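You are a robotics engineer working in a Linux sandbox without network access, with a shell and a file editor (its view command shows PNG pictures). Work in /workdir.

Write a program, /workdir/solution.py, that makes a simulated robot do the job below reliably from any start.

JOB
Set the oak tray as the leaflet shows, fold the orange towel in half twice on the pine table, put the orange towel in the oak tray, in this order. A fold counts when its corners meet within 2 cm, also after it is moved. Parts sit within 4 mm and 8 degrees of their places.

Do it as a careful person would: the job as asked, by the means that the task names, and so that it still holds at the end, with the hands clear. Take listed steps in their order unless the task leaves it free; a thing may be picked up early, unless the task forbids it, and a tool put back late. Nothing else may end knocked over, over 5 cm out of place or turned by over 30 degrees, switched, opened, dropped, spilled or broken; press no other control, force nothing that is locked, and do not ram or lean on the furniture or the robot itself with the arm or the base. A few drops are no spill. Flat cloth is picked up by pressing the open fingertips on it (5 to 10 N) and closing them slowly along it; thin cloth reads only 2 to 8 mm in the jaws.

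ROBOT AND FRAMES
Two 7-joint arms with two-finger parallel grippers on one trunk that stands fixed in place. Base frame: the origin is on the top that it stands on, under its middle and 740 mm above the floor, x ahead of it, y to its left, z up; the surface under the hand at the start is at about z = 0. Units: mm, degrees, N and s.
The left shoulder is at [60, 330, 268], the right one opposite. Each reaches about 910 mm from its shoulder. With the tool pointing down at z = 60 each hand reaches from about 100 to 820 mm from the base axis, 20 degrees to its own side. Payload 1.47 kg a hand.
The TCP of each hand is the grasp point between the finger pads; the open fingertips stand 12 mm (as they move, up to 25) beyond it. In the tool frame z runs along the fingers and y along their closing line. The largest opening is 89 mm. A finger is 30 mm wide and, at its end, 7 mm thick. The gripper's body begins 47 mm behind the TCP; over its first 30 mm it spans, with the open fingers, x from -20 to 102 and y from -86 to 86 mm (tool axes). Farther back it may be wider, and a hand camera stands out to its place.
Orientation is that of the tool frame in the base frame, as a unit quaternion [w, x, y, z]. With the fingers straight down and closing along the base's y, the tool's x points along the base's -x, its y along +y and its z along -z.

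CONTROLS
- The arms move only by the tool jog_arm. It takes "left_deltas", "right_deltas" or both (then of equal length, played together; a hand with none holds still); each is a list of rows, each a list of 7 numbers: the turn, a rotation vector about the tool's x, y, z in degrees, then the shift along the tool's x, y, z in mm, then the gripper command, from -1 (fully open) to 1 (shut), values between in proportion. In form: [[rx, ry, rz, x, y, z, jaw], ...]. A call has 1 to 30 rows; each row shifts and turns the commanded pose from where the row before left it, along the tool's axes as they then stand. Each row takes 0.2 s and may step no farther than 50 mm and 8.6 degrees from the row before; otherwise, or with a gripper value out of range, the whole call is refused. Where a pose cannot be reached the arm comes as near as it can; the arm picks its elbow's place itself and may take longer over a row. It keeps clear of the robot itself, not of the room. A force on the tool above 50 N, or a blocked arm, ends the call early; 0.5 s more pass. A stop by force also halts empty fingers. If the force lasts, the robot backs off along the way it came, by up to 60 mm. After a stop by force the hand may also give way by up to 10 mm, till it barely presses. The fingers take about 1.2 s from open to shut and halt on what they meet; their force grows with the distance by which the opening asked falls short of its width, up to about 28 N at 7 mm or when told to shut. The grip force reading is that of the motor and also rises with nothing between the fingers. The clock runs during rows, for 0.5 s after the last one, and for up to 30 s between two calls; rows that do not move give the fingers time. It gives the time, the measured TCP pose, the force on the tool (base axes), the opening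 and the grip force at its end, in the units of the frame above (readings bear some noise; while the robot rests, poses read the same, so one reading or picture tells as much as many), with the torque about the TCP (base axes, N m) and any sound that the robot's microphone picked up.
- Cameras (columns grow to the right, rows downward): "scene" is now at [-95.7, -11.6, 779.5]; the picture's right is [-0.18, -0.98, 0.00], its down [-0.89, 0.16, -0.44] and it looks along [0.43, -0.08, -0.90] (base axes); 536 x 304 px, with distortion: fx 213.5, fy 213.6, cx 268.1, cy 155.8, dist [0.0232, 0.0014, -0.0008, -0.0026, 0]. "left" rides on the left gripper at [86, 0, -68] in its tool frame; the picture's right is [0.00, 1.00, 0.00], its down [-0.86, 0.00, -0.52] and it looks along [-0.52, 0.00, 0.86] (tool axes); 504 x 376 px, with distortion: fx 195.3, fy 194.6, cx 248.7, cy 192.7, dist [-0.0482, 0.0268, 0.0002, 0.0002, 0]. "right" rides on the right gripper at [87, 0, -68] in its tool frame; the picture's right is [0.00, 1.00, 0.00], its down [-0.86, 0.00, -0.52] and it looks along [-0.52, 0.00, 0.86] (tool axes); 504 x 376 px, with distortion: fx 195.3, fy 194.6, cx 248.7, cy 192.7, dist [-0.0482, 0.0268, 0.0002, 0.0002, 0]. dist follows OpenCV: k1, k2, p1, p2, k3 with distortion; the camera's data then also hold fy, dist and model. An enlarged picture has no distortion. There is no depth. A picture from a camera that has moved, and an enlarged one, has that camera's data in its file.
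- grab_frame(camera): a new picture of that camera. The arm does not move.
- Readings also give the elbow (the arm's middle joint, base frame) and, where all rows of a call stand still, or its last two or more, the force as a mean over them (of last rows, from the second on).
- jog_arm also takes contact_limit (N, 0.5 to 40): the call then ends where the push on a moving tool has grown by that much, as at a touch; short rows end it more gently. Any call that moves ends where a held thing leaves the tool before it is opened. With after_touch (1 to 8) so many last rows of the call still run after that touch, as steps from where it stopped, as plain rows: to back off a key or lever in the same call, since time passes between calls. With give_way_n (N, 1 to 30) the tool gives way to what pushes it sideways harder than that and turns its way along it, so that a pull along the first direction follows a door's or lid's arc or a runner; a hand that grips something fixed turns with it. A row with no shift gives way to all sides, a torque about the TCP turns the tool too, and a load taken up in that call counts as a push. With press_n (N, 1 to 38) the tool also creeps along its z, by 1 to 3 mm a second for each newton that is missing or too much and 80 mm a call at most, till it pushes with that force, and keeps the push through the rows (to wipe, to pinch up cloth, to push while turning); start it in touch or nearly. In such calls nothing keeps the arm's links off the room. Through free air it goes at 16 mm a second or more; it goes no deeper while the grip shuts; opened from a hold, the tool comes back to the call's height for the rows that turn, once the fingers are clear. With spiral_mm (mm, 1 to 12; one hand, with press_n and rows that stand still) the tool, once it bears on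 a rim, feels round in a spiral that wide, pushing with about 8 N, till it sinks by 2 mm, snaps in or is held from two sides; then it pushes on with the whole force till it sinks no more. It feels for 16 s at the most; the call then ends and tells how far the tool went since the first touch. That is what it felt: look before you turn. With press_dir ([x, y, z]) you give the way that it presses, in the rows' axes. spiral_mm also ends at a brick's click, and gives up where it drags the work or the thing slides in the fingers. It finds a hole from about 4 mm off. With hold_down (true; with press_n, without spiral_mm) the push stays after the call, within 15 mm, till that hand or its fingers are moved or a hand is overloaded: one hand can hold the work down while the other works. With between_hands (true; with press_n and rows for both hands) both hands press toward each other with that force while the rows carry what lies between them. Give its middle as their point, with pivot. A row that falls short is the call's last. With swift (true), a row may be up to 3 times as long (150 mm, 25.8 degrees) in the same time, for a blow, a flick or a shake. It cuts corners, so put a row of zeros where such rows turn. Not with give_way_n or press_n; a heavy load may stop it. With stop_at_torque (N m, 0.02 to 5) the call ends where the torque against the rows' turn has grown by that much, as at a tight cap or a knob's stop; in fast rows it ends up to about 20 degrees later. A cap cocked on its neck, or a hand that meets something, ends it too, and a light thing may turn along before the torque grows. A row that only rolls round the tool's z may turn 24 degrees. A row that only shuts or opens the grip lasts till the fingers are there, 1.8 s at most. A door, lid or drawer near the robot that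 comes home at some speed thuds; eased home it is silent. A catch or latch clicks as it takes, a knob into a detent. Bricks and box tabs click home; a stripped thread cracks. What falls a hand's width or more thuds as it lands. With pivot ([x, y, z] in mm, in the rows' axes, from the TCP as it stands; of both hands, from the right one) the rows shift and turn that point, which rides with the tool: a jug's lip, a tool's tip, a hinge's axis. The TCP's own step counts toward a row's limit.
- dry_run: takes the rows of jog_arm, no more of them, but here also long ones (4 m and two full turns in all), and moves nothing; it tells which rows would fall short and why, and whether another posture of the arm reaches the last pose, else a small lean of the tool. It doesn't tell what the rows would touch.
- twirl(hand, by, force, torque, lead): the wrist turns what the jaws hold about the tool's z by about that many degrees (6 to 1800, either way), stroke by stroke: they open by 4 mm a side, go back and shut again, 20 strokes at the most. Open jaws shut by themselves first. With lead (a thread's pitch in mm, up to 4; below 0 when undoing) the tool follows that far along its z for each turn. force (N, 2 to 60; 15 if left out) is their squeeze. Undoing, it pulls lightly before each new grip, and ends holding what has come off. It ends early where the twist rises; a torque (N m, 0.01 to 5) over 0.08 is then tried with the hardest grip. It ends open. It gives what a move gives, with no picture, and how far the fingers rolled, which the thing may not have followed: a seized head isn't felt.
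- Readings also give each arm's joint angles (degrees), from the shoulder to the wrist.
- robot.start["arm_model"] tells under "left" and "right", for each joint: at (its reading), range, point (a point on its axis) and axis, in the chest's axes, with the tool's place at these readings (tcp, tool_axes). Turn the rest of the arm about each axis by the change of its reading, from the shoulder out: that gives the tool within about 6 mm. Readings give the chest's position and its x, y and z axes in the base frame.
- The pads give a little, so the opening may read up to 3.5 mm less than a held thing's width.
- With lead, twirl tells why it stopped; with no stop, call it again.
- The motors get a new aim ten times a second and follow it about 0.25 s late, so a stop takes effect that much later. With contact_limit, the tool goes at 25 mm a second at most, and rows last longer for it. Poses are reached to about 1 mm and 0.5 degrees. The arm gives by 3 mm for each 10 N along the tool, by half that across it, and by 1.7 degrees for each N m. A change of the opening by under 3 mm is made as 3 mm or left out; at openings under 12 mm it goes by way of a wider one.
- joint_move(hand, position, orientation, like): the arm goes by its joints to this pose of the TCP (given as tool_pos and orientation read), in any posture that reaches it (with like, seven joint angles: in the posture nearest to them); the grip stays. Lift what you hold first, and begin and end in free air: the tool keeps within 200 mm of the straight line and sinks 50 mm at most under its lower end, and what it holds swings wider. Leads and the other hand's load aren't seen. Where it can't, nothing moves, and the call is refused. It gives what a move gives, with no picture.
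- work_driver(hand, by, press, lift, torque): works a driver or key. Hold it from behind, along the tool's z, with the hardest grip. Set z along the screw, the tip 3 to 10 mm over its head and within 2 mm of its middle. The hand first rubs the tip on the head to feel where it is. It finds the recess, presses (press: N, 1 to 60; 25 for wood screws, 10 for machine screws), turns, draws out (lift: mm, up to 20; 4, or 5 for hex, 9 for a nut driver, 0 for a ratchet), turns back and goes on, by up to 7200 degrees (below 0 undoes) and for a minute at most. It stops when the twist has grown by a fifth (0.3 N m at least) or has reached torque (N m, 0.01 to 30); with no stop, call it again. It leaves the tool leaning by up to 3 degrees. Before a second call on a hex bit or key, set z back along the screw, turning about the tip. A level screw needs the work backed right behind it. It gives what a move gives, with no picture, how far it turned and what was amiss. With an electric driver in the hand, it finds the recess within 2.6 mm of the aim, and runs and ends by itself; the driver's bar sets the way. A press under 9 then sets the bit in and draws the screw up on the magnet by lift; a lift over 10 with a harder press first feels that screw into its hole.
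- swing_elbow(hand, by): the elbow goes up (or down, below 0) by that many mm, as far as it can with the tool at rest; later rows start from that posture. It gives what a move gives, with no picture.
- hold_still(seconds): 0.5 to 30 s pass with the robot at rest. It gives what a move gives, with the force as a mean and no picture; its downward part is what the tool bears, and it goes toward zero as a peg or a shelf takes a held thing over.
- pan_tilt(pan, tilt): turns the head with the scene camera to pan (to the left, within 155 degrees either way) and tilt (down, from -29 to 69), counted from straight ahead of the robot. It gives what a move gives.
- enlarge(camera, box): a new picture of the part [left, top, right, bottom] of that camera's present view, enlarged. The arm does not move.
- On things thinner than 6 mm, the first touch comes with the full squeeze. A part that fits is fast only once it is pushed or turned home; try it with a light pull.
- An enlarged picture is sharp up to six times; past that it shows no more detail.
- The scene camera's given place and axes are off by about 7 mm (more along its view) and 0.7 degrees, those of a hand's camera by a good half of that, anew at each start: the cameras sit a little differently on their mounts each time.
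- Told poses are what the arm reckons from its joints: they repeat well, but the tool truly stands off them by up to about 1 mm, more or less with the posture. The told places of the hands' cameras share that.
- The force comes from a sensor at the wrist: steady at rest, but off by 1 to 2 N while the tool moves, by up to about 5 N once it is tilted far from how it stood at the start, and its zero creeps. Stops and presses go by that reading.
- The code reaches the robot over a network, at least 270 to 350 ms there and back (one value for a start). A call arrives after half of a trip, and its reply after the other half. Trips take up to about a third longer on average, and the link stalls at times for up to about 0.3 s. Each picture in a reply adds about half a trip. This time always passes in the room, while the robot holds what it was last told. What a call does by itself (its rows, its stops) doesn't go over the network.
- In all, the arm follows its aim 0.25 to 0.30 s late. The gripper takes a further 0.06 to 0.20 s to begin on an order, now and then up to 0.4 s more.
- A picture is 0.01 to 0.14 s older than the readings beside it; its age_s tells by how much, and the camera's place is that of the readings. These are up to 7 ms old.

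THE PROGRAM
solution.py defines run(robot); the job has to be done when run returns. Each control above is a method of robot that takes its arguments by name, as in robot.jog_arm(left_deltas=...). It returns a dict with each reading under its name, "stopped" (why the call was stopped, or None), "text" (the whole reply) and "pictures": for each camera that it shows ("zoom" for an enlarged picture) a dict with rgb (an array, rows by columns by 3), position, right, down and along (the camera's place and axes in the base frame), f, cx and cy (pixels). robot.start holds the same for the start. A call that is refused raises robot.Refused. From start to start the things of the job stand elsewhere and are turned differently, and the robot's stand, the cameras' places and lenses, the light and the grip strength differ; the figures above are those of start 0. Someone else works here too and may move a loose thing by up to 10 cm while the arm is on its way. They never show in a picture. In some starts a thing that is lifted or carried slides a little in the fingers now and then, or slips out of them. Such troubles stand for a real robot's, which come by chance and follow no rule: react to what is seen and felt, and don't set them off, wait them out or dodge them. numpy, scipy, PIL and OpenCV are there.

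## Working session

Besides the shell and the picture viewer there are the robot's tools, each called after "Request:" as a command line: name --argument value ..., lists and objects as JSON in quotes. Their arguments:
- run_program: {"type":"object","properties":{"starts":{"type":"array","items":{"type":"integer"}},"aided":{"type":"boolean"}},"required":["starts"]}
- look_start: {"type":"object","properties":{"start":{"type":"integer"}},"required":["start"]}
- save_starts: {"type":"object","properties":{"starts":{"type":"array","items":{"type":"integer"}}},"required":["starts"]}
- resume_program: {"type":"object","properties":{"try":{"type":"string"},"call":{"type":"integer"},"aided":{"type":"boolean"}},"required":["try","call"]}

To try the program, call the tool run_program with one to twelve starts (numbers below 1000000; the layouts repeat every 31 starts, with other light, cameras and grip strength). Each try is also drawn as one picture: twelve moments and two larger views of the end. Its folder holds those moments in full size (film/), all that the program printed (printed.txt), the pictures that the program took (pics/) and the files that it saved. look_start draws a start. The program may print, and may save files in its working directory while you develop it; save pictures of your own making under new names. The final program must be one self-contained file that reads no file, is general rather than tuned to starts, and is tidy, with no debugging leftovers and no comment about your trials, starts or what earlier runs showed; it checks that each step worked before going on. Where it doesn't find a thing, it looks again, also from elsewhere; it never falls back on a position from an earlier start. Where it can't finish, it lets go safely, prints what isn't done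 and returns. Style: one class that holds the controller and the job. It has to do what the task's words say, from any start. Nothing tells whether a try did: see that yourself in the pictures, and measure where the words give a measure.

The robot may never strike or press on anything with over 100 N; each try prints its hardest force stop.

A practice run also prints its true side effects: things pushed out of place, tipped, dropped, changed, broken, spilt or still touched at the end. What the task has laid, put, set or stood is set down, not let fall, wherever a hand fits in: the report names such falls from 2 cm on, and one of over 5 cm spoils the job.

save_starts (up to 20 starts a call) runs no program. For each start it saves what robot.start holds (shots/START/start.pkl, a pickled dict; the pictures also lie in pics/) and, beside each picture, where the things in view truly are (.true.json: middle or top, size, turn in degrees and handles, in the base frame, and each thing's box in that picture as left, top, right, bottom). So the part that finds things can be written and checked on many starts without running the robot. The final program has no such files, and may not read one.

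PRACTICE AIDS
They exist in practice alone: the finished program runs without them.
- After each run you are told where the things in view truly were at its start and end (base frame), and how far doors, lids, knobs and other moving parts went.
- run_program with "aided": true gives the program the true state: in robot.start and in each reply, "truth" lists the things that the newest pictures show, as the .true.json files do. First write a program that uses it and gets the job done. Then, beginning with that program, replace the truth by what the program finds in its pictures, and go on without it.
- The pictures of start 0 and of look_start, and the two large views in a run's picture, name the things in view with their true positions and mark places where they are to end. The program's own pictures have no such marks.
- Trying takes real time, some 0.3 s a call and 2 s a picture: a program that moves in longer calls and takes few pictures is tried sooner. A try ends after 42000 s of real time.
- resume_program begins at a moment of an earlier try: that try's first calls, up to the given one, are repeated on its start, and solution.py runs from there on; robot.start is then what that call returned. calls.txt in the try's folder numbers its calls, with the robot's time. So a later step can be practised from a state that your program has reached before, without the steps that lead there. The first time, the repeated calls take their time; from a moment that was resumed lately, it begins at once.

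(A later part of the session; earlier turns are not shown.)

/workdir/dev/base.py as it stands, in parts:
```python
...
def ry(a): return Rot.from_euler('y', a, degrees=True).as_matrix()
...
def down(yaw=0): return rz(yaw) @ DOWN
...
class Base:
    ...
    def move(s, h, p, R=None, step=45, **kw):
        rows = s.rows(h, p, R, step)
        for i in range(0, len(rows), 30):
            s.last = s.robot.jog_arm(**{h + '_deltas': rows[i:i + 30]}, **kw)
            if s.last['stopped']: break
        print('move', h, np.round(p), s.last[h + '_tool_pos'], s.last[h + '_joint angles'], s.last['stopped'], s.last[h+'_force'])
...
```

Request:
run_program --starts '[0]' --aided true

```text
start 0: the program ran to its end; ended at 20 s after 13 calls; force stops 0; side effects: none; picture: runs/003_start0/film.png
truly, at the start (base frame, mm): oak tray middle [565.0, -260.0, 12.0], turned 83.0 degrees; teal miniature middle [370.0, -17.0, 44.0], turned 36.0 degrees; pink miniature middle [378.0, 64.0, 44.0], turned -166.0 degrees; yellow miniature middle [431.0, -71.0, 14.0], turned -89.0 degrees; stoneware crock middle [345.0, -130.0, 31.0], turned 90.0 degrees; wide cork middle [345.0, -200.0, 19.0], turned 90.0 degrees; china dish middle [345.0, -337.0, 20.0], turned 90.0 degrees; olive soap tablet middle [324.0, -261.0, 19.0], turned 90.0 degrees; orange towel middle [506.0, 153.0, 21.0], its own corners [[477.0, 216.0, 2.0], [418.0, 74.0, 13.0], [604.0, 133.0, 3.0], [480.0, 223.0, 53.0]], 30% lying open; pine table top [340.0, -110.0, 0.0], turned -90.0 degrees; oak tray top [561.0, -298.0, 6.0], turned 83.0 degrees; toiletries board middle [345.0, -150.0, 4.0], turned 90.0 degrees; oak tray leaflet middle [171.0, -23.0, 133.0], turned 92.0 degrees; yellow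 t-shirt middle [606.0, -542.0, 31.0], its own corners (two of the hem, then the upper outer ends) [[574.0, -553.0, 9.0], [600.0, -560.0, 1.0], [664.0, -628.0, 1.0], [579.0, -442.0, 2.0]], the middle of its top edge [649.0, -525.0, 2.0], 22% lying open
truly, at the end (base frame, mm): oak tray middle [565.0, -260.0, 12.0], turned 83.0 degrees; teal miniature middle [370.0, -17.0, 44.0], turned 36.0 degrees; pink miniature middle [378.0, 64.0, 44.0], turned -166.0 degrees; yellow miniature middle [431.0, -71.0, 14.0], turned -89.0 degrees; stoneware crock middle [345.0, -130.0, 31.0], turned 90.0 degrees; wide cork middle [345.0, -200.0, 19.0], turned 90.0 degrees; china dish middle [345.0, -337.0, 20.0], turned 90.0 degrees; olive soap tablet middle [324.0, -261.0, 19.0], turned 90.0 degrees; orange towel middle [506.0, 153.0, 21.0], its own corners [[477.0, 216.0, 2.0], [418.0, 74.0, 13.0], [604.0, 133.0, 3.0], [480.0, 223.0, 53.0]], 30% lying open; pine table top [340.0, -110.0, 0.0], turned -90.0 degrees; oak tray top [561.0, -298.0, 6.0], turned 83.0 degrees; toiletries board middle [345.0, -150.0, 4.0], turned 90.0 degrees; oak tray leaflet middle [171.0, -23.0, 133.0], turned 92.0 degrees
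/workdir/runs/003_start0 ['.link', 'solution.py', 'printed.txt', 'pics']
move left [420 330 300] [419.8, 330.3, 299.9] [31.1, -26.1, -25.5, 127.5, -11.2, 76.7, -169.5] None [0.1, -0.3, 0.0]
time_s: 1.6
left_tool_pos: [419.8, 330.3, 299.9]
left_orientation: [-0.001, 0.0, 1.0, -0.001]
left_force: [0.1, -0.3, 0.0]
left_ft_torque: [0.05, 0.01, 0.0]
left_width: 88.8
left_gripper_force: 0.0
left_joint angles: [31.1, -26.1, -25.5, 127.5, -11.2, 76.7, -169.5]
left_elbow: [-2.0, 394.1, 552.0]
right_tool_pos: [442.9, -257.7, 261.4]
right_orientation: [-0.001, 0.001, 1.0, 0.001]
right_force: [0.0, 0.0, 0.0]
right_ft_torque: [0.0, 0.0, 0.0]
right_width: 88.8
right_gripper_force: 0.1
right_joint angles: [84.0, -38.4, -58.8, 126.3, -32.8, 78.2, -140.6]
right_elbow: [87.9, -494.0, 515.2]
left joints allow a turn about the tool's z of: [70.0, -360.0]
chest position: [-0.0, -0.0, 268.0]
chest axes: [[1.0, 0.0001, 0.0], [-0.0001, 1.0, 0.0], [0.0, 0.0, 1.0]]
head pan, tilt: [-10.3, 64.1]
dict_keys(['stopped', 'text', 'time_s', 'left_tool_pos', 'left_orientation', 'left_force', 'left_ft_torque', 'left_width', 'left_gripper_force', 'left_joint angles', 'left_elbow', 'right_tool_pos', 'right_orientation', 'right_force', 'right_ft_torque', 'right_width', 'right_gripper_force', 'right_joint angles', 'right_elbow', "left joints allow a turn about the tool's z of", 'chest position', 'chest axes', 'head pan, tilt', 'truth', 'pictures']) dict_keys([])
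move right [ 520 -150  280] [501.1, -177.3, 275.4] [153.1, -99.6, -40.4, 103.3, -88.9, 140.5, -175.4] None [0.0, 0.0, -0.1]
move right [ 520 -150  280] [519.6, -148.8, 279.1] [151.3, -90.9, -49.2, 97.6, -84.5, 130.5, -109.5] None [-0.2, 0.1, -0.1]
move right [ 520 -150  280] [520.0, -150.2, 281.2] [149.6, -88.5, -51.2, 97.6, -82.5, 128.2, -19.4] None [-0.2, 0.2, 0.5]
move right [520 -20 280] [520.2, -20.6, 280.2] [166.6, -80.5, -59.7, 83.1, -82.8, 120.7, 74.2] None [0.3, -0.2, 0.0]
taken
move right [420 -20 240] [418.7, -20.0, 239.8] [167.5, -91.5, -57.8, 86.0, -64.6, 126.4, 88.6] None [-0.2, 0.1, 0.3]
1.84 times; it has an f, cx and cy of its own (376, 504, 3)
3.49 times; it has an f, cx and cy of its own (376, 504, 3)
3.49 times; it has an f, cx and cy of its own (376, 504, 3)
3.50 times; it has an f, cx and cy of its own (376, 504, 3)
3.50 times; it has an f, cx and cy of its own (376, 504, 3)
```

```bash
cd /workdir; ls -laR runs/003_start0 | head -80; cat runs/003_start0/calls.txt | cut -c1-200
```

```text
runs/003_start0:
total 5212
drwxr-xr-x 4 agent agent    4096 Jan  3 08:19 .
drwxr-xr-x 3 agent agent    4096 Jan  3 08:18 ..
-rw-r--r-- 1 agent agent  571075 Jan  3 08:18 000_a.pkl
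-rw-r--r-- 1 agent agent  571075 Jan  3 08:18 001_b.pkl
-rw-r--r-- 1 agent agent  571046 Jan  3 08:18 002_z.pkl
-rw-r--r-- 1 agent agent  571046 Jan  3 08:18 003_z.pkl
-rw-r--r-- 1 agent agent  571046 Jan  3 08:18 004_z.pkl
-rw-r--r-- 1 agent agent  571046 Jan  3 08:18 005_z.pkl
-rw-r--r-- 1 agent agent  571046 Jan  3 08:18 006_z.pkl
-rw-r--r-- 1 agent agent     228 Jan  1  1970 calls.txt
drwxr-xr-x 2 agent agent    4096 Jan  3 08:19 film
-rw-r--r-- 1 agent agent 1290754 Jan  1  1970 film.png
drwxr-xr-x 2 agent agent    4096 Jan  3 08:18 pics
-rw-r--r-- 1 agent agent    2358 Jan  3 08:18 printed.txt
-rw-r--r-- 1 agent agent    2667 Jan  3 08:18 solution.py

runs/003_start0/film:
total 3216
drwxr-xr-x 2 agent agent   4096 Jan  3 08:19 .
drwxr-xr-x 4 agent agent   4096 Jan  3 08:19 ..
-rw-r--r-- 1 agent agent 273436 Jan  1  1970 00_0s.png
-rw-r--r-- 1 agent agent 273436 Jan  1  1970 01_0s.png
-rw-r--r-- 1 agent agent 267192 Jan  1  1970 02_5s.png
-rw-r--r-- 1 agent agent 267192 Jan  1  1970 03_5s.png
-rw-r--r-- 1 agent agent 267192 Jan  1  1970 04_5s.png
-rw-r--r-- 1 agent agent 267193 Jan  1  1970 05_12s.png
-rw-r--r-- 1 agent agent 267193 Jan  1  1970 06_12s.png
-rw-r--r-- 1 agent agent 267202 Jan  1  1970 07_17s.png
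-rw-r--r-- 1 agent agent 267202 Jan  1  1970 08_17s.png
-rw-r--r-- 1 agent agent 267202 Jan  1  1970 09_17s.png
-rw-r--r-- 1 agent agent 286711 Jan  1  1970 10_20s.png
-rw-r--r-- 1 agent agent 286711 Jan  1  1970 11_20s.png

runs/003_start0/pics:
total 3064
drwxr-xr-x 2 agent agent   4096 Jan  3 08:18 .
drwxr-xr-x 4 agent agent   4096 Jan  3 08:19 ..
-rw-r--r-- 1 agent agent    271 Jan  1  1970 000_left.json
-rw-r--r-- 1 agent agent 266356 Jan  1  1970 000_left.png
-rw-r--r-- 1 agent agent    271 Jan  1  1970 000_right.json
-rw-r--r-- 1 agent agent 323271 Jan  1  1970 000_right.png
-rw-r--r-- 1 agent agent    274 Jan  1  1970 000_scene.json
-rw-r--r-- 1 agent agent 216942 Jan  1  1970 000_scene.png
-rw-r--r-- 1 agent agent    274 Jan  1  1970 008_right.json
-rw-r--r-- 1 agent agent 325889 Jan  1  1970 008_right.png
-rw-r--r-- 1 agent agent    271 Jan  1  1970 011_right.json
-rw-r--r-- 1 agent agent 331998 Jan  1  1970 011_right.png
-rw-r--r-- 1 agent agent    194 Jan  1  1970 012_zoom.json
-rw-r--r-- 1 agent agent 332778 Jan  1  1970 012_zoom.png
-rw-r--r-- 1 agent agent    194 Jan  1  1970 013_zoom.json
-rw-r--r-- 1 agent agent 302469 Jan  1  1970 013_zoom.png
-rw-r--r-- 1 agent agent    192 Jan  1  1970 014_zoom.json
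-rw-r--r-- 1 agent agent 322470 Jan  1  1970 014_zoom.png
-rw-r--r-- 1 agent agent    194 Jan  1  1970 015_zoom.json
-rw-r--r-- 1 agent agent 328872 Jan  1  1970 015_zoom.png
-rw-r--r-- 1 agent agent    193 Jan  1  1970 016_zoom.json
-rw-r--r-- 1 agent agent 319242 Jan  1  1970 016_zoom.png
1 1.6 s jog_arm
2 5.3 s jog_arm
3 8.7 s jog_arm
4 11.9 s jog_arm
5 15.1 s jog_arm
6 15.4 s grab_frame
7 17.2 s jog_arm
8 17.5 s grab_frame
9 18.0 s enlarge
10 18.4 s enlarge
11 18.9 s enlarge
12 19.3 s enlarge
13 19.8 s enlarge
```

View /workdir/runs/003_start0/film.png

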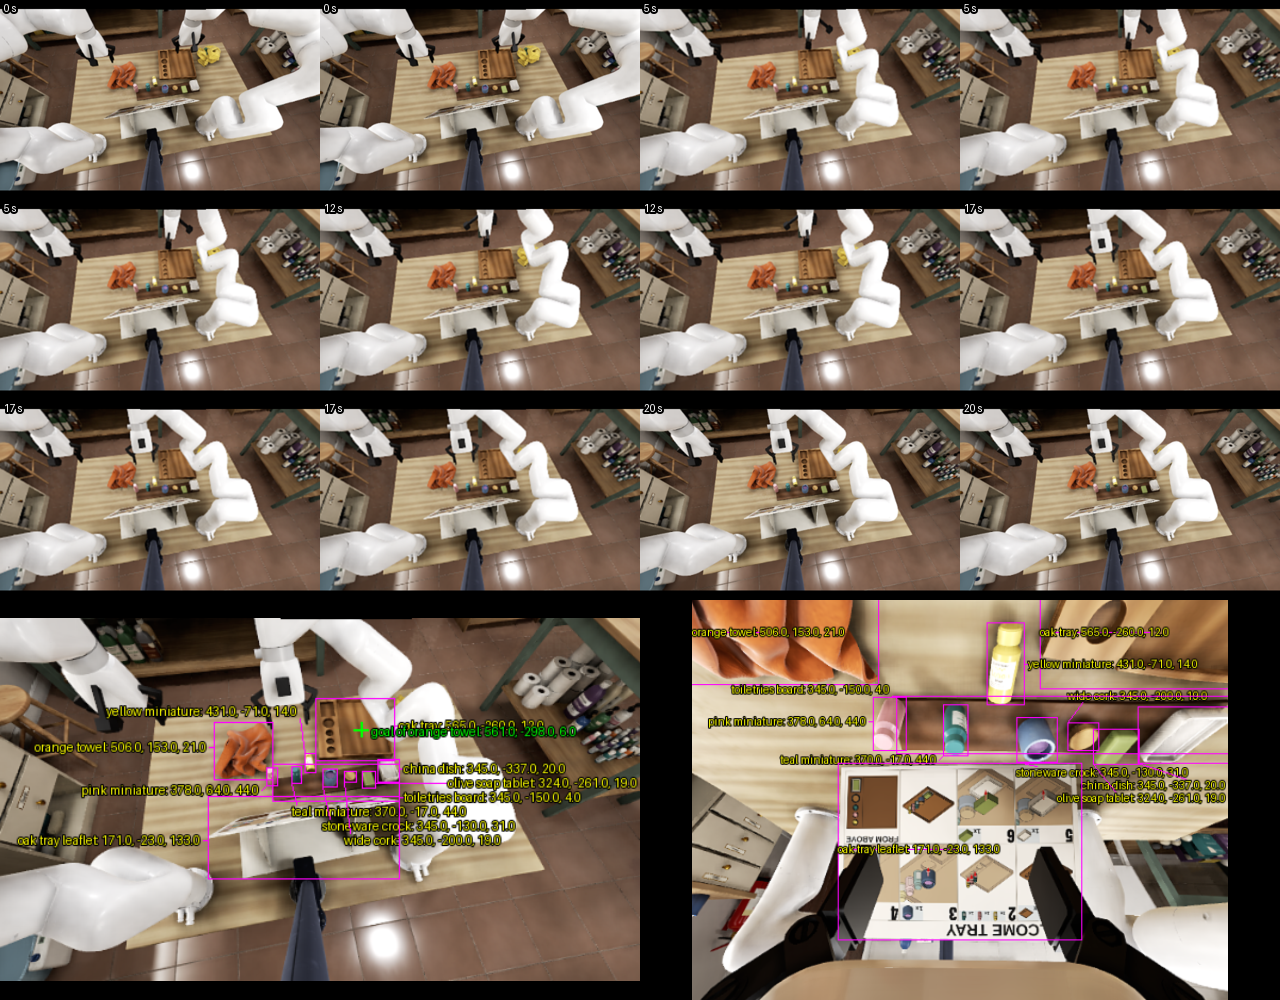

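```bash
cd /workdir; cat >> dev/base.py <<'EOF'

def project(pic, P):
    P = np.atleast_2d(P) - pic['position']
    x, y, z = P @ pic['right'], P @ pic['down'], P @ pic['along']
    x, y = x / z, y / z
    k1, k2, p1, p2, k3 = pic.get('dist', np.zeros(5))
    r2 = x * x + y * y; g = 1 + k1 * r2 + k2 * r2 * r2 + k3 * r2 ** 3
    xd = x * g + 2 * p1 * x * y + p2 * (r2 + 2 * x * x); yd = y * g + p1 * (r2 + 2 * y * y) + 2 * p2 * x * y
    return np.stack([pic['f'] * xd + pic['cx'], pic.get('fy', pic['f']) * yd + pic['cy']], -1)
EOF
cat > dev/e1.py <<'EOF'
def run(robot):
    s = Base(robot)
    L = [t for t in robot.start['truth'] if 'leaflet' in t['name']][0]
    y = L['centre'][1]
    s.move('left', [420, 400, 300], down(-20))
    s.move('right', [480, -200, 320], down(-90))
    s.move('right', [480, y, 320], down(-180))
    s.move('right', [400, y, 300], ry(50) @ down(-180))
    r = robot.grab_frame(camera='right'); pic = r['pictures']['right']
    def face(u, v): return np.array(L['centre']) * [1, 1, 0] + [96 - 72 * v, u * 210, 265 * v]
    for u0, u1, v0, v1 in [(-1.05, 1.05, 0, 1)] + [(u - .04, u + .54, v, v + .5) for v in (.42, 0) for u in (-1, -.5, 0, .5)]:
        q = project(pic, [face(u, v) for u in (u0, u1) for v in (v0, v1)])
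        r = robot.enlarge(camera='right', box=[*map(int, q.min(0)), *map(int, q.max(0))])
EOF
cat dev/base.py dev/e1.py > solution.py
```

```text
(no output)
```

Request:
run_program --starts '[0,1,22,1029]' --aided true

```text
start 0: the program ran to its end; ended at 16 s after 14 calls; force stops 0; side effects: none; picture: runs/004_start0/film.png
truly, at the start (base frame, mm): oak tray middle [565.0, -260.0, 12.0], turned 83.0 degrees; teal miniature middle [370.0, -17.0, 44.0], turned 36.0 degrees; pink miniature middle [378.0, 64.0, 44.0], turned -166.0 degrees; yellow miniature middle [431.0, -71.0, 14.0], turned -89.0 degrees; stoneware crock middle [345.0, -130.0, 31.0], turned 90.0 degrees; wide cork middle [345.0, -200.0, 19.0], turned 90.0 degrees; china dish middle [345.0, -337.0, 20.0], turned 90.0 degrees; olive soap tablet middle [324.0, -261.0, 19.0], turned 90.0 degrees; orange towel middle [506.0, 153.0, 21.0], its own corners [[477.0, 216.0, 2.0], [418.0, 74.0, 13.0], [604.0, 133.0, 3.0], [480.0, 223.0, 53.0]], 30% lying open; pine table top [340.0, -110.0, 0.0], turned -90.0 degrees; oak tray top [561.0, -298.0, 6.0], turned 83.0 degrees; toiletries board middle [345.0, -150.0, 4.0], turned 90.0 degrees; oak tray leaflet middle [171.0, -23.0, 133.0], turned 92.0 degrees; yellow t-shirt middle [606.0, -542.0, 31.0], its own corners (two of the hem, then the upper outer ends) [[574.0, -553.0, 9.0], [600.0, -560.0, 1.0], [664.0, -628.0, 1.0], [579.0, -442.0, 2.0]], the middle of its top edge [649.0, -525.0, 2.0], 22% lying open
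truly, at the end (base frame, mm): oak tray middle [565.0, -260.0, 12.0], turned 83.0 degrees; teal miniature middle [370.0, -17.0, 44.0], turned 36.0 degrees; pink miniature middle [378.0, 64.0, 44.0], turned -166.0 degrees; yellow miniature middle [431.0, -71.0, 14.0], turned -89.0 degrees; stoneware crock middle [345.0, -130.0, 31.0], turned 90.0 degrees; wide cork middle [345.0, -200.0, 19.0], turned 90.0 degrees; china dish middle [345.0, -337.0, 20.0], turned 90.0 degrees; olive soap tablet middle [324.0, -261.0, 19.0], turned 90.0 degrees; orange towel middle [506.0, 153.0, 21.0], its own corners [[477.0, 216.0, 2.0], [418.0, 74.0, 13.0], [604.0, 133.0, 3.0], [480.0, 223.0, 53.0]], 30% lying open; pine table top [340.0, -110.0, 0.0], turned -90.0 degrees; oak tray top [561.0, -298.0, 6.0], turned 83.0 degrees; oak tray leaflet middle [171.0, -23.0, 133.0], turned 92.0 degrees; toiletries board middle [345.0, -150.0, 4.0], turned 90.0 degrees
move left [420 400 300] [419.6, 398.7, 301.2] [66.9, -48.9, -53.7, 123.7, -37.5, 90.4, -175.2] None [0.2, -0.2, 0.0]
move right [ 480 -200  320] [480.7, -199.5, 320.7] [74.2, -12.8, -51.0, 109.8, -10.3, 78.5, -64.0] None [0.2, 0.0, 0.0]
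move right [480. -23. 320.] [479.0, -23.4, 320.9] [77.6, 11.0, -46.3, 91.9, 8.1, 80.5, 30.2] None [-0.1, 0.1, 0.2]
move right [400. -23. 300.] [400.0, -21.9, 299.2] [49.3, 37.5, -34.9, 64.0, 38.9, 130.9, 24.4] None [0.3, 0.5, -0.2]

start 1: the program ran to its end; ended at 16 s after 14 calls; force stops 0; side effects: none; picture: runs/004_start1/film.png
truly, at the start (base frame, mm): oak tray middle [559.0, -214.0, 12.0], turned -173.0 degrees; teal miniature middle [345.0, 41.0, 44.0], turned 90.0 degrees; pink miniature middle [345.0, 97.0, 44.0], turned 90.0 degrees; yellow miniature middle [384.0, -15.0, 44.0], turned 66.0 degrees; stoneware crock middle [412.0, 70.0, 27.0], turned 48.0 degrees; wide cork middle [351.0, -110.0, 19.0], turned 14.0 degrees; china dish middle [325.0, -304.0, 20.0], turned 166.0 degrees; olive soap tablet middle [316.0, -204.0, 19.0], turned -160.0 degrees; orange towel middle [513.0, 199.0, 23.0], its own corners [[543.0, 273.0, 4.0], [405.0, 214.0, 11.0], [570.0, 122.0, 3.0], [539.0, 265.0, 58.0]], 26% lying open; pine table top [340.0, -60.0, 0.0], turned -90.0 degrees; oak tray top [597.0, -209.0, 6.0], turned -173.0 degrees; toiletries board middle [345.0, -100.0, 4.0], turned 90.0 degrees; oak tray leaflet middle [175.0, -18.0, 133.0], turned 89.0 degrees; yellow t-shirt middle [606.0, -492.0, 31.0], its own corners (two of the hem, then the upper outer ends) [[574.0, -503.0, 9.0], [600.0, -510.0, 1.0], [664.0, -578.0, 1.0], [579.0, -392.0, 2.0]], the middle of its top edge [649.0, -475.0, 2.0], 22% lying open
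truly, at the end (base frame, mm): oak tray middle [559.0, -214.0, 12.0], turned -173.0 degrees; teal miniature middle [345.0, 41.0, 44.0], turned 90.0 degrees; pink miniature middle [345.0, 97.0, 44.0], turned 90.0 degrees; yellow miniature middle [384.0, -15.0, 44.0], turned 66.0 degrees; stoneware crock middle [412.0, 70.0, 27.0], turned 48.0 degrees; wide cork middle [351.0, -110.0, 19.0], turned 14.0 degrees; china dish middle [325.0, -304.0, 20.0], turned 166.0 degrees; olive soap tablet middle [316.0, -204.0, 19.0], turned -160.0 degrees; orange towel middle [513.0, 199.0, 23.0], its own corners [[543.0, 273.0, 4.0], [405.0, 214.0, 11.0], [570.0, 122.0, 3.0], [539.0, 265.0, 58.0]], 26% lying open; pine table top [340.0, -60.0, 0.0], turned -90.0 degrees; oak tray top [597.0, -209.0, 6.0], turned -173.0 degrees; oak tray leaflet middle [175.0, -18.0, 133.0], turned 89.0 degrees; toiletries board middle [345.0, -100.0, 4.0], turned 90.0 degrees
move left [420 400 300] [419.6, 399.7, 299.4] [68.4, -51.0, -54.1, 123.8, -39.1, 91.4, -174.0] None [0.1, 0.1, 0.1]
move right [ 480 -200  320] [480.2, -199.6, 319.8] [64.8, -10.7, -43.4, 110.0, -7.4, 78.1, -66.6] None [-0.1, 0.1, 0.0]
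move right [480. -18. 320.] [479.9, -18.0, 320.1] [70.7, 10.6, -38.1, 91.4, 6.6, 80.1, 32.1] None [-0.3, -0.4, 0.4]
move right [400. -18. 300.] [399.6, -18.7, 298.7] [46.2, 36.8, -29.0, 63.7, 37.2, 129.8, 26.4] None [0.0, -0.2, 0.1]

start 22: the program ran to its end; ended at 17 s after 14 calls; force stops 0; side effects: none; picture: runs/004_start22/film.png
truly, at the start (base frame, mm): oak tray middle [562.0, -158.0, 12.0], turned -91.0 degrees; teal miniature middle [345.0, 42.0, 44.0], turned 66.0 degrees; pink miniature middle [345.0, 147.0, 44.0], turned 90.0 degrees; yellow miniature middle [435.0, 61.0, 14.0], turned -90.0 degrees; stoneware crock middle [355.0, -36.0, 31.0], turned -160.0 degrees; wide cork middle [345.0, -100.0, 19.0], turned 90.0 degrees; china dish middle [328.0, -251.0, 20.0], turned 123.0 degrees; olive soap tablet middle [345.0, -164.0, 19.0], turned 90.0 degrees; orange towel middle [621.0, 236.0, 21.0], its own corners [[634.0, 300.0, 3.0], [510.0, 225.0, 12.0], [694.0, 163.0, 3.0], [642.0, 301.0, 65.0]], 29% lying open; pine table top [340.0, -10.0, 0.0], turned -90.0 degrees; oak tray top [563.0, -120.0, 6.0], turned -91.0 degrees; yellow t-shirt middle [606.0, -441.0, 31.0], its own corners (two of the hem, then the upper outer ends) [[574.0, -453.0, 9.0], [600.0, -460.0, 1.0], [664.0, -528.0, 1.0], [579.0, -342.0, 2.0]], the middle of its top edge [650.0, -425.0, 2.0], 22% lying open; oak tray leaflet middle [175.0, 23.0, 133.0], turned 93.0 degrees; toiletries board middle [345.0, -50.0, 4.0], turned 90.0 degrees
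truly, at the end (base frame, mm): oak tray middle [562.0, -158.0, 12.0], turned -91.0 degrees; teal miniature middle [345.0, 42.0, 44.0], turned 66.0 degrees; pink miniature middle [345.0, 147.0, 44.0], turned 90.0 degrees; yellow miniature middle [435.0, 61.0, 14.0], turned -90.0 degrees; stoneware crock middle [355.0, -36.0, 31.0], turned -160.0 degrees; wide cork middle [345.0, -100.0, 19.0], turned 90.0 degrees; china dish middle [328.0, -251.0, 20.0], turned 123.0 degrees; olive soap tablet middle [345.0, -164.0, 19.0], turned 90.0 degrees; orange towel middle [621.0, 236.0, 21.0], its own corners [[634.0, 300.0, 3.0], [510.0, 225.0, 12.0], [694.0, 163.0, 3.0], [642.0, 301.0, 65.0]], 29% lying open; pine table top [340.0, -10.0, 0.0], turned -90.0 degrees; oak tray top [563.0, -120.0, 6.0], turned -91.0 degrees; oak tray leaflet middle [175.0, 23.0, 133.0], turned 93.0 degrees; toiletries board middle [345.0, -50.0, 4.0], turned 90.0 degrees
move left [420 400 300] [420.3, 399.5, 299.9] [67.1, -49.0, -54.0, 123.7, -37.6, 90.4, -175.2] None [-0.2, 0.0, -0.2]
move right [ 480 -200  320] [479.4, -200.4, 320.1] [-33.6, -12.1, 45.7, 110.6, 8.9, 77.8, -80.3] None [-0.2, -0.1, -0.2]
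move right [480.  23. 320.] [481.1, 23.4, 319.5] [-3.9, 22.9, 56.5, 82.6, -18.9, 84.9, 52.4] None [0.0, -0.1, 0.1]
move right [400.  23. 300.] [400.1, 22.9, 300.5] [4.7, 50.5, 56.1, 56.6, 1.7, 120.2, 60.1] None [0.2, -0.2, -0.2]

start 1029: the program ran to its end; ended at 17 s after 14 calls; force stops 0; side effects: none; picture: runs/004_start1029/film.png
truly, at the start (base frame, mm): oak tray middle [581.0, -158.0, 12.0], turned 90.0 degrees; teal miniature middle [386.0, -84.0, 44.0], turned 13.0 degrees; pink miniature middle [353.0, 164.0, 44.0], turned -154.0 degrees; yellow miniature middle [424.0, 103.0, 14.0], turned -90.0 degrees; stoneware crock middle [325.0, -97.0, 31.0], turned 73.0 degrees; wide cork middle [414.0, 23.0, 11.0], turned 141.0 degrees; china dish middle [325.0, -250.0, 20.0], turned 88.0 degrees; olive soap tablet middle [345.0, -164.0, 19.0], turned 90.0 degrees; orange towel middle [595.0, 190.0, 22.0], its own corners [[589.0, 261.0, 3.0], [490.0, 159.0, 14.0], [680.0, 138.0, 3.0], [594.0, 264.0, 66.0]], 27% lying open; pine table top [340.0, -10.0, 0.0], turned -90.0 degrees; oak tray top [581.0, -196.0, 6.0], turned 90.0 degrees; toiletries board middle [345.0, -50.0, 4.0], turned 90.0 degrees; oak tray leaflet middle [180.0, 36.0, 133.0], turned 89.0 degrees; yellow t-shirt middle [606.0, -442.0, 31.0], its own corners (two of the hem, then the upper outer ends) [[574.0, -453.0, 9.0], [600.0, -460.0, 1.0], [664.0, -528.0, 1.0], [579.0, -342.0, 2.0]], the middle of its top edge [649.0, -425.0, 2.0], 22% lying open
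truly, at the end (base frame, mm): oak tray middle [581.0, -158.0, 12.0], turned 90.0 degrees; teal miniature middle [386.0, -84.0, 44.0], turned 13.0 degrees; pink miniature middle [353.0, 164.0, 44.0], turned -154.0 degrees; yellow miniature middle [424.0, 103.0, 14.0], turned -90.0 degrees; stoneware crock middle [325.0, -97.0, 31.0], turned 73.0 degrees; wide cork middle [414.0, 23.0, 11.0], turned 141.0 degrees; china dish middle [325.0, -250.0, 20.0], turned 88.0 degrees; olive soap tablet middle [345.0, -164.0, 19.0], turned 90.0 degrees; orange towel middle [595.0, 190.0, 22.0], its own corners [[589.0, 261.0, 3.0], [490.0, 159.0, 14.0], [680.0, 138.0, 3.0], [594.0, 264.0, 66.0]], 27% lying open; pine table top [340.0, -10.0, 0.0], turned -90.0 degrees; oak tray top [581.0, -196.0, 6.0], turned 90.0 degrees; oak tray leaflet middle [180.0, 36.0, 133.0], turned 89.0 degrees; toiletries board middle [345.0, -50.0, 4.0], turned 90.0 degrees
move left [420 400 300] [419.6, 400.2, 299.9] [70.4, -52.7, -54.6, 123.3, -40.4, 93.0, -172.6] None [0.1, 0.0, -0.1]
move right [ 480 -200  320] [480.0, -200.3, 319.2] [19.2, -7.8, -1.8, 110.5, -0.4, 77.3, -72.5] None [0.0, 0.1, -0.1]
move right [480.  36. 320.] [479.4, 36.0, 320.8] [33.2, 16.1, 9.7, 81.6, -2.6, 82.5, 42.6] None [0.2, 0.4, -0.2]
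move right [400.  36. 300.] [400.3, 36.2, 300.5] [25.2, 43.4, 14.9, 51.5, 23.7, 124.5, 46.6] None [0.6, 1.4, 1.0]
```

```bash
cd /workdir; cat > dev/mont.py <<'EOF'
import sys, cv2, numpy as np
def mont(ims, cols, scale=1.0, labels=None):
    ims=[cv2.imread(i) if isinstance(i,str) else i for i in ims]
    ims=[cv2.cvtColor(i,cv2.COLOR_GRAY2BGR) if i.ndim==2 else i for i in ims]
    ims=[cv2.resize(i,None,fx=scale,fy=scale,interpolation=cv2.INTER_AREA if scale<1 else cv2.INTER_CUBIC) for i in ims]
    h=max(i.shape[0] for i in ims); w=max(i.shape[1] for i in ims)
    rows=(len(ims)+cols-1)//cols
    out=np.zeros((rows*h,cols*w,3),np.uint8)
    for k,i in enumerate(ims):
        y,x=k//cols*h,k%cols*w
        out[y:y+i.shape[0],x:x+i.shape[1]]=i
        if labels: 
            cv2.putText(out,str(labels[k]),(x+3,y+13),0,.42,(0,0,0),3); cv2.putText(out,str(labels[k]),(x+3,y+13),0,.42,(0,255,0),1)
    return out
if __name__=='__main__':
    fs=sys.argv[3:]
    cv2.imwrite('/workdir/tmp/v.png',mont(fs,int(sys.argv[1]),float(sys.argv[2]),[f.split('start')[-1].replace('/pics','').replace('.png','') for f in fs]))
EOF
python3 -c "
import sys; sys.path.insert(0,'dev')
from mont import *
import glob
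fs=sorted(glob.glob('runs/004_start0/pics/*zoom.png'))
cv2.imwrite('tmp/a.png',mont([cv2.imread(f)[::-1,::-1] for f in fs[1:]],4))
cv2.imwrite('tmp/b.png',mont([cv2.imread(sorted(glob.glob(f'runs/004_start{s}/pics/*zoom.png'))[0])[::-1,::-1] for s in (0,1,22,1029)],2,1.5))
"
```

```text
(no output)
```

View /workdir/tmp/a.png

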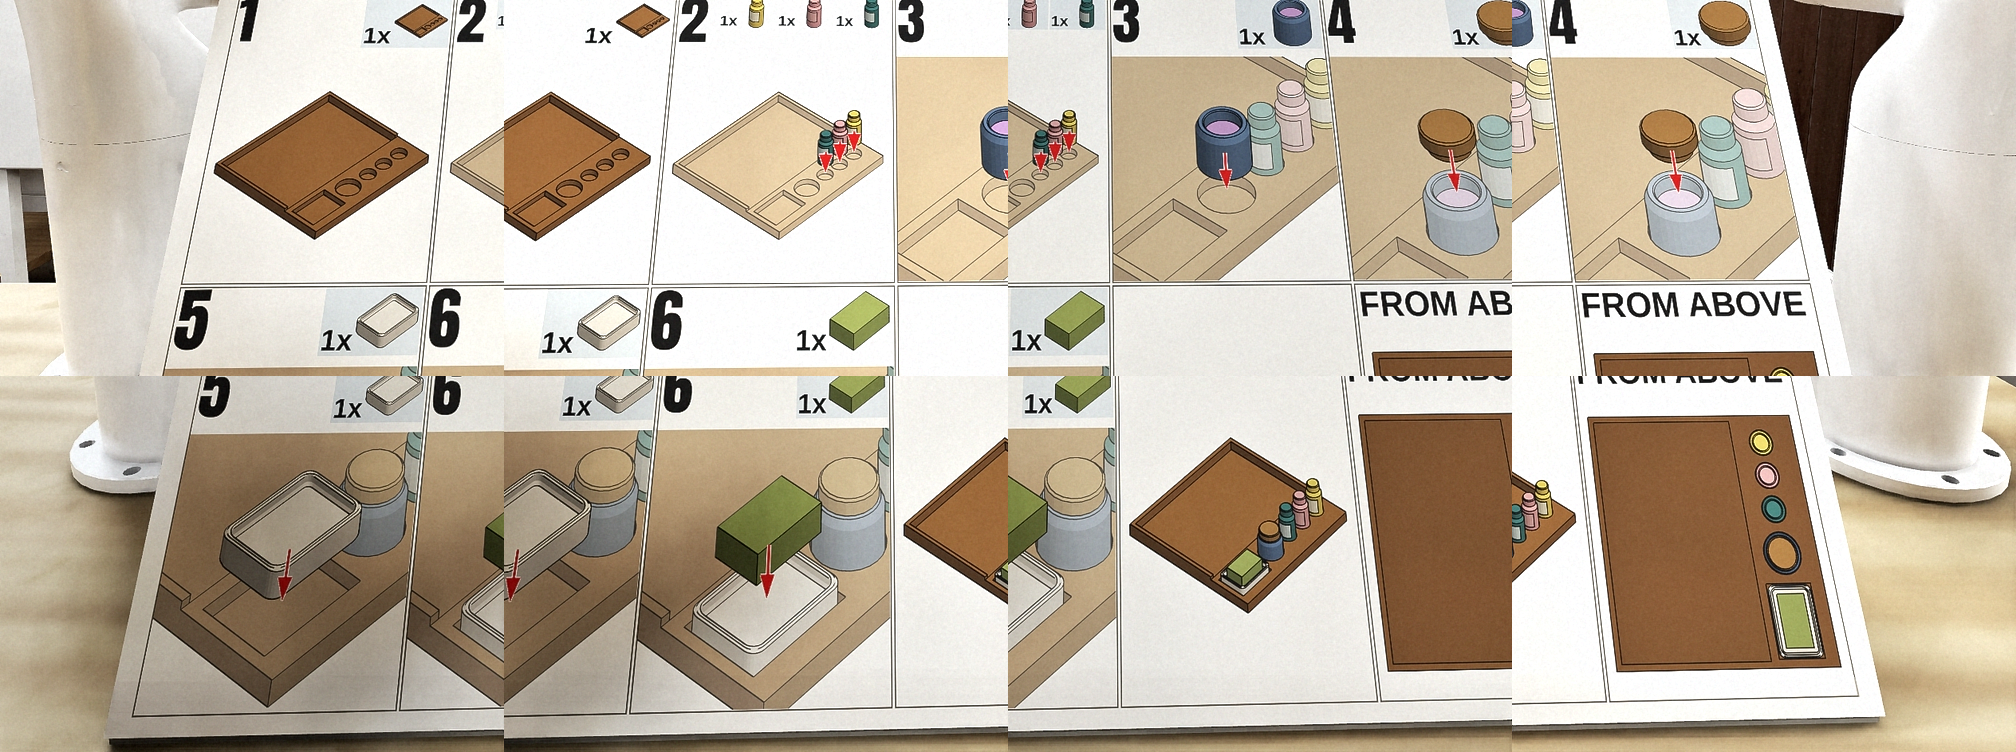

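View /workdir/tmp/b.png

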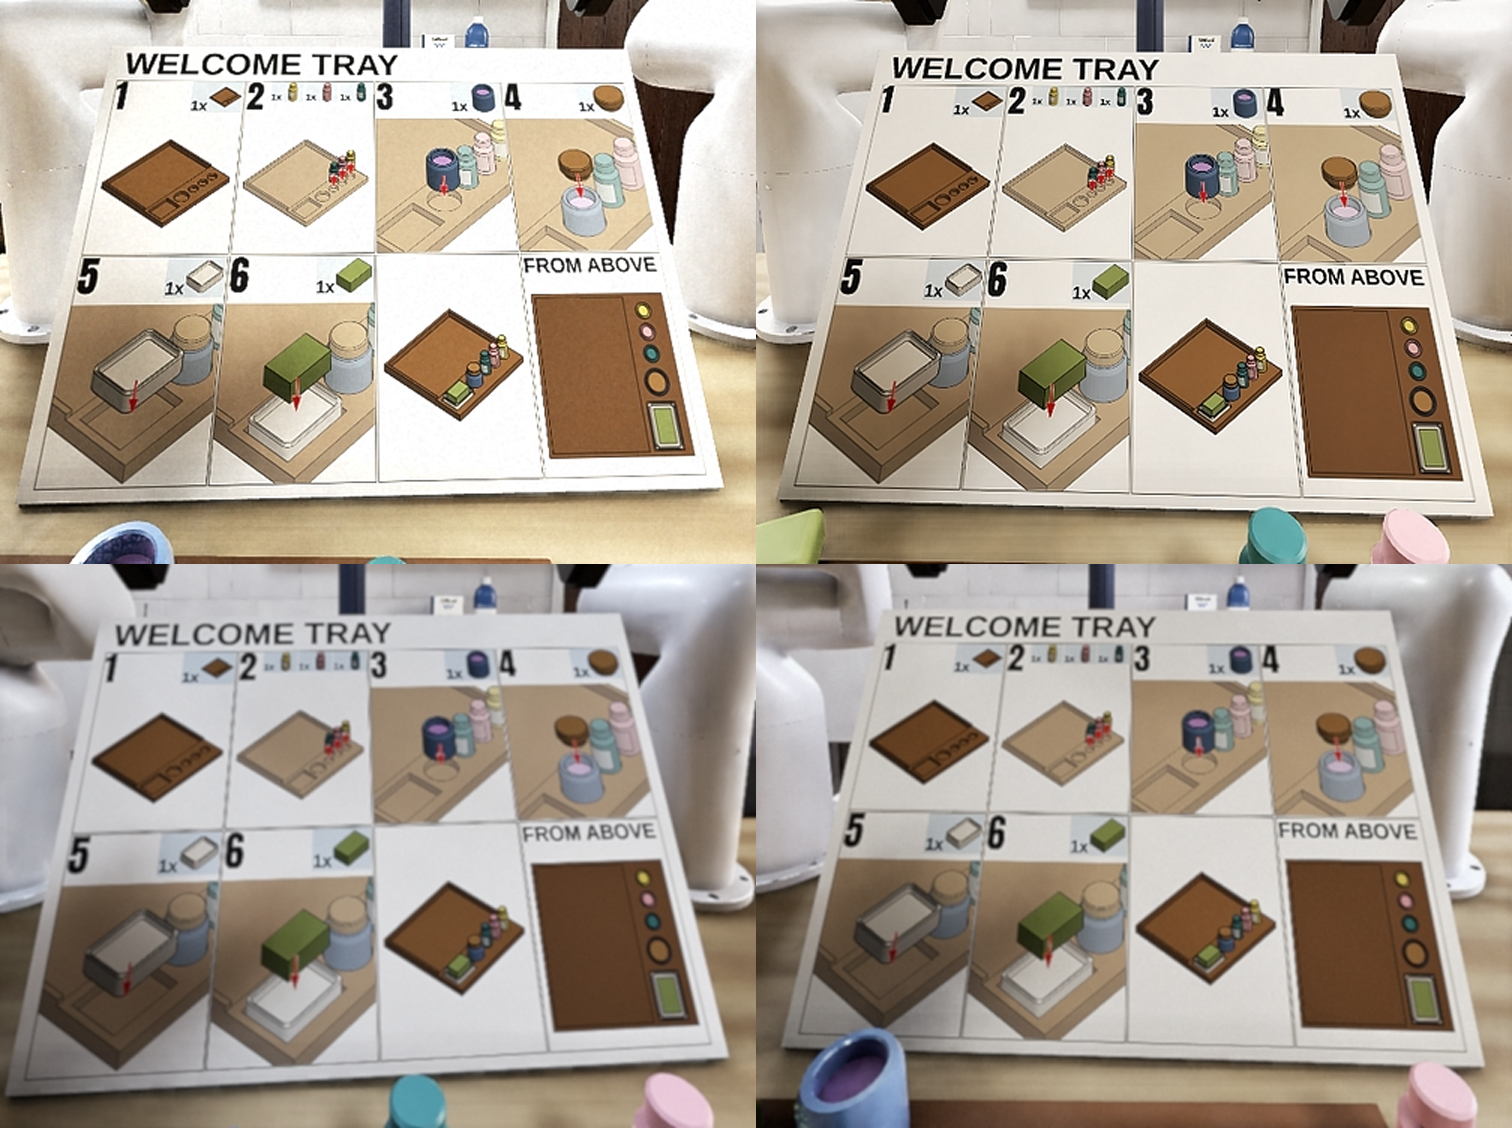

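```bash
cd /workdir; cat >> dev/base.py <<'EOF'

def truth(r, name):
    return ([t for t in r.get('truth', []) if name in t['name'] and 'top' not in t] or [None])[0]
def zoom(s, h, P, half, pic=None):
    pic = pic or s.robot.grab_frame(camera=h)['pictures'][h]
    q = project(pic, [np.array(P) + half * np.array([a, b, 0]) for a in (-1, 1) for b in (-1, 1)])
    H, W = pic['rgb'].shape[:2]
    q = np.clip(q, 0, [W - 1, H - 1])
    return s.robot.enlarge(camera=h, box=[*map(int, q.min(0)), *map(int, q.max(0))])
def grip(s, h, w, n=1, **kw):
    j0 = s.jaw[h]; s.jaw[h] = float(np.clip(1 - 2 * w / 88.8, -1, 1))
    s.last = s.robot.jog_arm(**{h + '_deltas': [[0] * 6 + [float(j)] for j in np.linspace(j0, s.jaw[h], n + 1)[1:]]}, **kw)
    print('grip', h, w, s.last[h + '_width'], s.last[h + '_gripper_force'], s.last[h + '_tool_pos'], s.last[h + '_force'], s.last['stopped'])
EOF
cat > dev/e1.py <<'EOF'
def run(robot):
    s = Base(robot); t0 = time.time()
    T = truth(robot.start, 'towel'); c = np.array(T['centre'])
    s.move('left', [c[0] + 40, c[1], 240], down(0))
    pic = robot.grab_frame(camera='left')['pictures']['left']
    zoom(s, 'left', c, 120, pic)
    for k in T['own_corners'][1:]: zoom(s, 'left', k, 55, pic)
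    s.move('right', [440, -90, 130], down(0))
    pic = robot.grab_frame(camera='right')['pictures']['right']
    zoom(s, 'right', truth(robot.start, 'yellow mini')['centre'], 40, pic)
    s.move('right', [440, -130, 200], down(-90))
    s.move('right', [440, -130, 150], ry(25) @ down(-180))
    pic = robot.grab_frame(camera='right')['pictures']['right']
    for n in ('teal', 'crock', 'cork', 'dish'):
        zoom(s, 'right', truth(robot.start, n)['centre'], 45, pic)
    print(time.time() - t0)
    s.move('left', [500, 380, 60], down(0))
    for w in (88, 70, 50, 40, 30, 20, 10, 0):
        grip(s, 'left', w)
        s.move('left', [500, 380, 0], down(0), step=2, contact_limit=2)
        s.move('left', [500, 380, 40], down(0))
    print(time.time() - t0)
    s.move('left', [500, 380, 150], down(0))
    k = np.array(T['own_corners'][3])
    s.move('left', [k[0], k[1], 150], down(0))
    grip(s, 'left', 40)
    s.move('left', k + [0, 0, 5], down(0), step=10)
    robot.grab_frame(camera='left')
    grip(s, 'left', 0, 5)
    s.move('left', [520, 200, 480], down(0), step=25)
    print(truth(s.last, 'towel'))
    print(time.time() - t0)
    r = robot.grab_frame(camera='scene'); print(truth(r, 'towel'))
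    r = robot.grab_frame(camera='left'); print(truth(r, 'towel'))
EOF
cat dev/base.py dev/e1.py > solution.py
```

```text
(no output)
```

Request:
run_program --starts '[0]' --aided true

```text
start 0: the program ran to its end; ended at 90 s after 50 calls; force stops 0; side effects: wt towel is still touched; picture: runs/005_start0/film.png
truly, at the start (base frame, mm): oak tray middle [565.0, -260.0, 12.0], turned 83.0 degrees; teal miniature middle [370.0, -17.0, 44.0], turned 36.0 degrees; pink miniature middle [378.0, 64.0, 44.0], turned -166.0 degrees; yellow miniature middle [431.0, -71.0, 14.0], turned -89.0 degrees; stoneware crock middle [345.0, -130.0, 31.0], turned 90.0 degrees; wide cork middle [345.0, -200.0, 19.0], turned 90.0 degrees; china dish middle [345.0, -337.0, 20.0], turned 90.0 degrees; olive soap tablet middle [324.0, -261.0, 19.0], turned 90.0 degrees; orange towel middle [506.0, 153.0, 21.0], its own corners [[477.0, 216.0, 2.0], [418.0, 74.0, 13.0], [604.0, 133.0, 3.0], [480.0, 223.0, 53.0]], 30% lying open; pine table top [340.0, -110.0, 0.0], turned -90.0 degrees; oak tray top [561.0, -298.0, 6.0], turned 83.0 degrees; toiletries board middle [345.0, -150.0, 4.0], turned 90.0 degrees; oak tray leaflet middle [171.0, -23.0, 133.0], turned 92.0 degrees; yellow t-shirt middle [606.0, -542.0, 31.0], its own corners (two of the hem, then the upper outer ends) [[574.0, -553.0, 9.0], [600.0, -560.0, 1.0], [664.0, -628.0, 1.0], [579.0, -442.0, 2.0]], the middle of its top edge [649.0, -525.0, 2.0], 22% lying open
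truly, at the end (base frame, mm): oak tray middle [565.0, -260.0, 12.0], turned 83.0 degrees; teal miniature middle [370.0, -17.0, 44.0], turned 36.0 degrees; pink miniature middle [378.0, 64.0, 44.0], turned -166.0 degrees; yellow miniature middle [431.0, -71.0, 14.0], turned -89.0 degrees; stoneware crock middle [345.0, -130.0, 31.0], turned 90.0 degrees; wide cork middle [345.0, -200.0, 19.0], turned 90.0 degrees; china dish middle [345.0, -337.0, 20.0], turned 90.0 degrees; olive soap tablet middle [324.0, -261.0, 19.0], turned 90.0 degrees; orange towel middle [499.0, 191.0, 253.0], its own corners [[543.0, 220.0, 377.0], [446.0, 171.0, 61.0], [557.0, 173.0, 48.0], [500.0, 273.0, 334.0]], 11% lying open; pine table top [340.0, -110.0, 0.0], turned -90.0 degrees; oak tray top [561.0, -298.0, 6.0], turned 83.0 degrees; toiletries board middle [345.0, -150.0, 4.0], turned 90.0 degrees; oak tray leaflet middle [171.0, -23.0, 133.0], turned 92.0 degrees
 -19.1, 32.8, -172.2] None [-0.1, -0.2, -0.2]
grip left 10 10.0 0.1 [499.6, 380.0, 40.0] [0.1, -0.3, -0.3] None
move left [500 380   0] [500.0, 380.2, 25.0] [-41.9, 20.1, 33.9, 133.9, -21.9, 31.0, -170.5] stopped in row 10 (left hand): the force on the tool changed by as much as was asked; the commanded pose now lies on the row's line, as far along as the tool got [0.2, -0.2, 0.5]
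move left [500 380  40] [499.3, 380.2, 39.3] [-43.4, 17.7, 35.8, 134.1, -19.3, 32.8, -172.4] None [0.0, -0.2, -0.2]
grip left 0 0.0 22.3 [499.7, 380.3, 39.4] [0.1, -0.4, 0.0] None
move left [500 380   0] [499.9, 380.3, 24.1] [-41.9, 20.3, 33.8, 133.9, -22.1, 30.9, -170.4] stopped in row 10 (left hand): the force on the tool changed by as much as was asked; the commanded pose now lies on the row's line, as far along as the tool got [0.1, -0.1, 0.4]
move left [500 380  40] [499.4, 379.7, 39.9] [-43.9, 17.8, 36.3, 134.0, -18.6, 33.0, -173.6] None [0.0, -0.2, -0.1]
56.38443112373352
move left [500 380 150] [499.9, 380.3, 149.8] [-91.9, 11.1, 87.2, 129.6, -14.5, 50.6, -175.4] None [0.0, 0.1, -0.3]
move left [480. 223. 150.] [480.0, 222.4, 150.6] [-78.2, 13.2, 94.5, 131.1, -16.8, 51.4, -152.9] None [-0.1, -0.2, 0.1]
grip left 40 40.0 0.0 [480.1, 222.7, 150.6] [-0.1, 0.0, -0.1] None
move left [480. 223.  58.] [479.8, 222.9, 58.0] [-49.0, 22.6, 62.5, 134.8, -32.6, 38.9, -142.1] None [-0.4, -0.2, 0.3]
grip left 0 2.7 28.3 [479.7, 222.5, 57.8] [0.0, -0.3, 0.3] None
move left [520 200 480] [521.4, 199.1, 479.1] [-35.5, 22.0, 75.7, 61.3, -23.0, 111.5, -149.2] None [0.0, -0.4, -0.6]
{'name': 'orange towel', 'centre': [499.0, 190.0, 254.0], 'corners': [[584.0, 169.0, 173.0], [495.0, 269.0, 349.0], [437.0, 177.0, 62.0], [481.0, 116.0, 87.0]], 'top_z': 462.0, 'own_corners': [[537.0, 207.0, 375.0], [437.0, 177.0, 62.0], [571.0, 178.0, 50.0], [505.0, 263.0, 327.0]], 'lies_open': 0.12}
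127.81268119812012
{'name': 'orange towel', 'centre': [498.0, 199.0, 253.0], 'corners': [[568.0, 175.0, 181.0], [497.0, 274.0, 335.0], [448.0, 183.0, 61.0], [493.0, 139.0, 79.0]], 'top_z': 462.0, 'own_corners': [[540.0, 219.0, 376.0], [448.0, 183.0, 61.0], [550.0, 189.0, 46.0], [497.0, 274.0, 335.0]], 'lies_open': 0.1}
{'name': 'orange towel', 'centre': [496.0, 197.0, 253.0], 'corners': [[574.0, 177.0, 183.0], [494.0, 272.0, 333.0], [431.0, 176.0, 63.0], [483.0, 140.0, 79.0]], 'top_z': 462.0, 'own_corners': [[541.0, 221.0, 376.0], [431.0, 176.0, 63.0], [557.0, 182.0, 47.0], [494.0, 272.0, 333.0]], 'lies_open': 0.12}
```

```bash
cd /workdir; grep -E "^grip|500 380   0|^[0-9]" runs/005_start0/printed.txt | cut -c1-60; python3 dev/mont.py 3 1 runs/005_start0/pics/*zoom.png; ls runs/005_start0/pics/*.png | tail -3; cp tmp/v.png tmp/a.png;  python3 dev/mont.py 3 1 $(ls runs/005_start0/pics/*.png | tail -3)
```

```text
17.100022554397583
grip left 88 88.8 0.1 [500.3, 379.5, 59.9] [0.1, -0.3, -0.1]
move left [500 380   0] [500.0, 380.7, 12.1] [-40.3, 22.2, 3
grip left 70 69.9 0.0 [499.7, 379.3, 39.7] [0.0, -0.3, 0.0] 
move left [500 380   0] [500.4, 379.3, 18.6] [-40.9, 21.2, 3
grip left 50 50.0 0.1 [499.6, 379.7, 39.5] [0.1, -0.2, -0.2]
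move left [500 380   0] [499.9, 380.1, 22.7] [-41.4, 20.5, 3
grip left 40 40.0 0.0 [499.8, 380.1, 39.6] [0.1, -0.1, -0.2]
move left [500 380   0] [500.1, 380.3, 24.1] [-41.7, 20.3, 3
grip left 30 30.0 0.0 [499.5, 379.2, 40.1] [0.1, -0.1, -0.1]
move left [500 380   0] [499.9, 379.7, 24.8] [-41.8, 20.2, 3
grip left 20 20.0 0.0 [499.3, 379.3, 39.9] [0.1, -0.2, -0.1]
move left [500 380   0] [500.1, 379.6, 25.1] [-41.8, 20.1, 3
grip left 10 10.0 0.1 [499.6, 380.0, 40.0] [0.1, -0.3, -0.3]
move left [500 380   0] [500.0, 380.2, 25.0] [-41.9, 20.1, 3
grip left 0 0.0 22.3 [499.7, 380.3, 39.4] [0.1, -0.4, 0.0] N
move left [500 380   0] [499.9, 380.3, 24.1] [-41.9, 20.3, 3
56.38443112373352
grip left 40 40.0 0.0 [480.1, 222.7, 150.6] [-0.1, 0.0, -0.1
grip left 0 2.7 28.3 [479.7, 222.5, 57.8] [0.0, -0.3, 0.3] N
127.81268119812012
runs/005_start0/pics/058_left.png
runs/005_start0/pics/062_scene.png
runs/005_start0/pics/063_left.png
```

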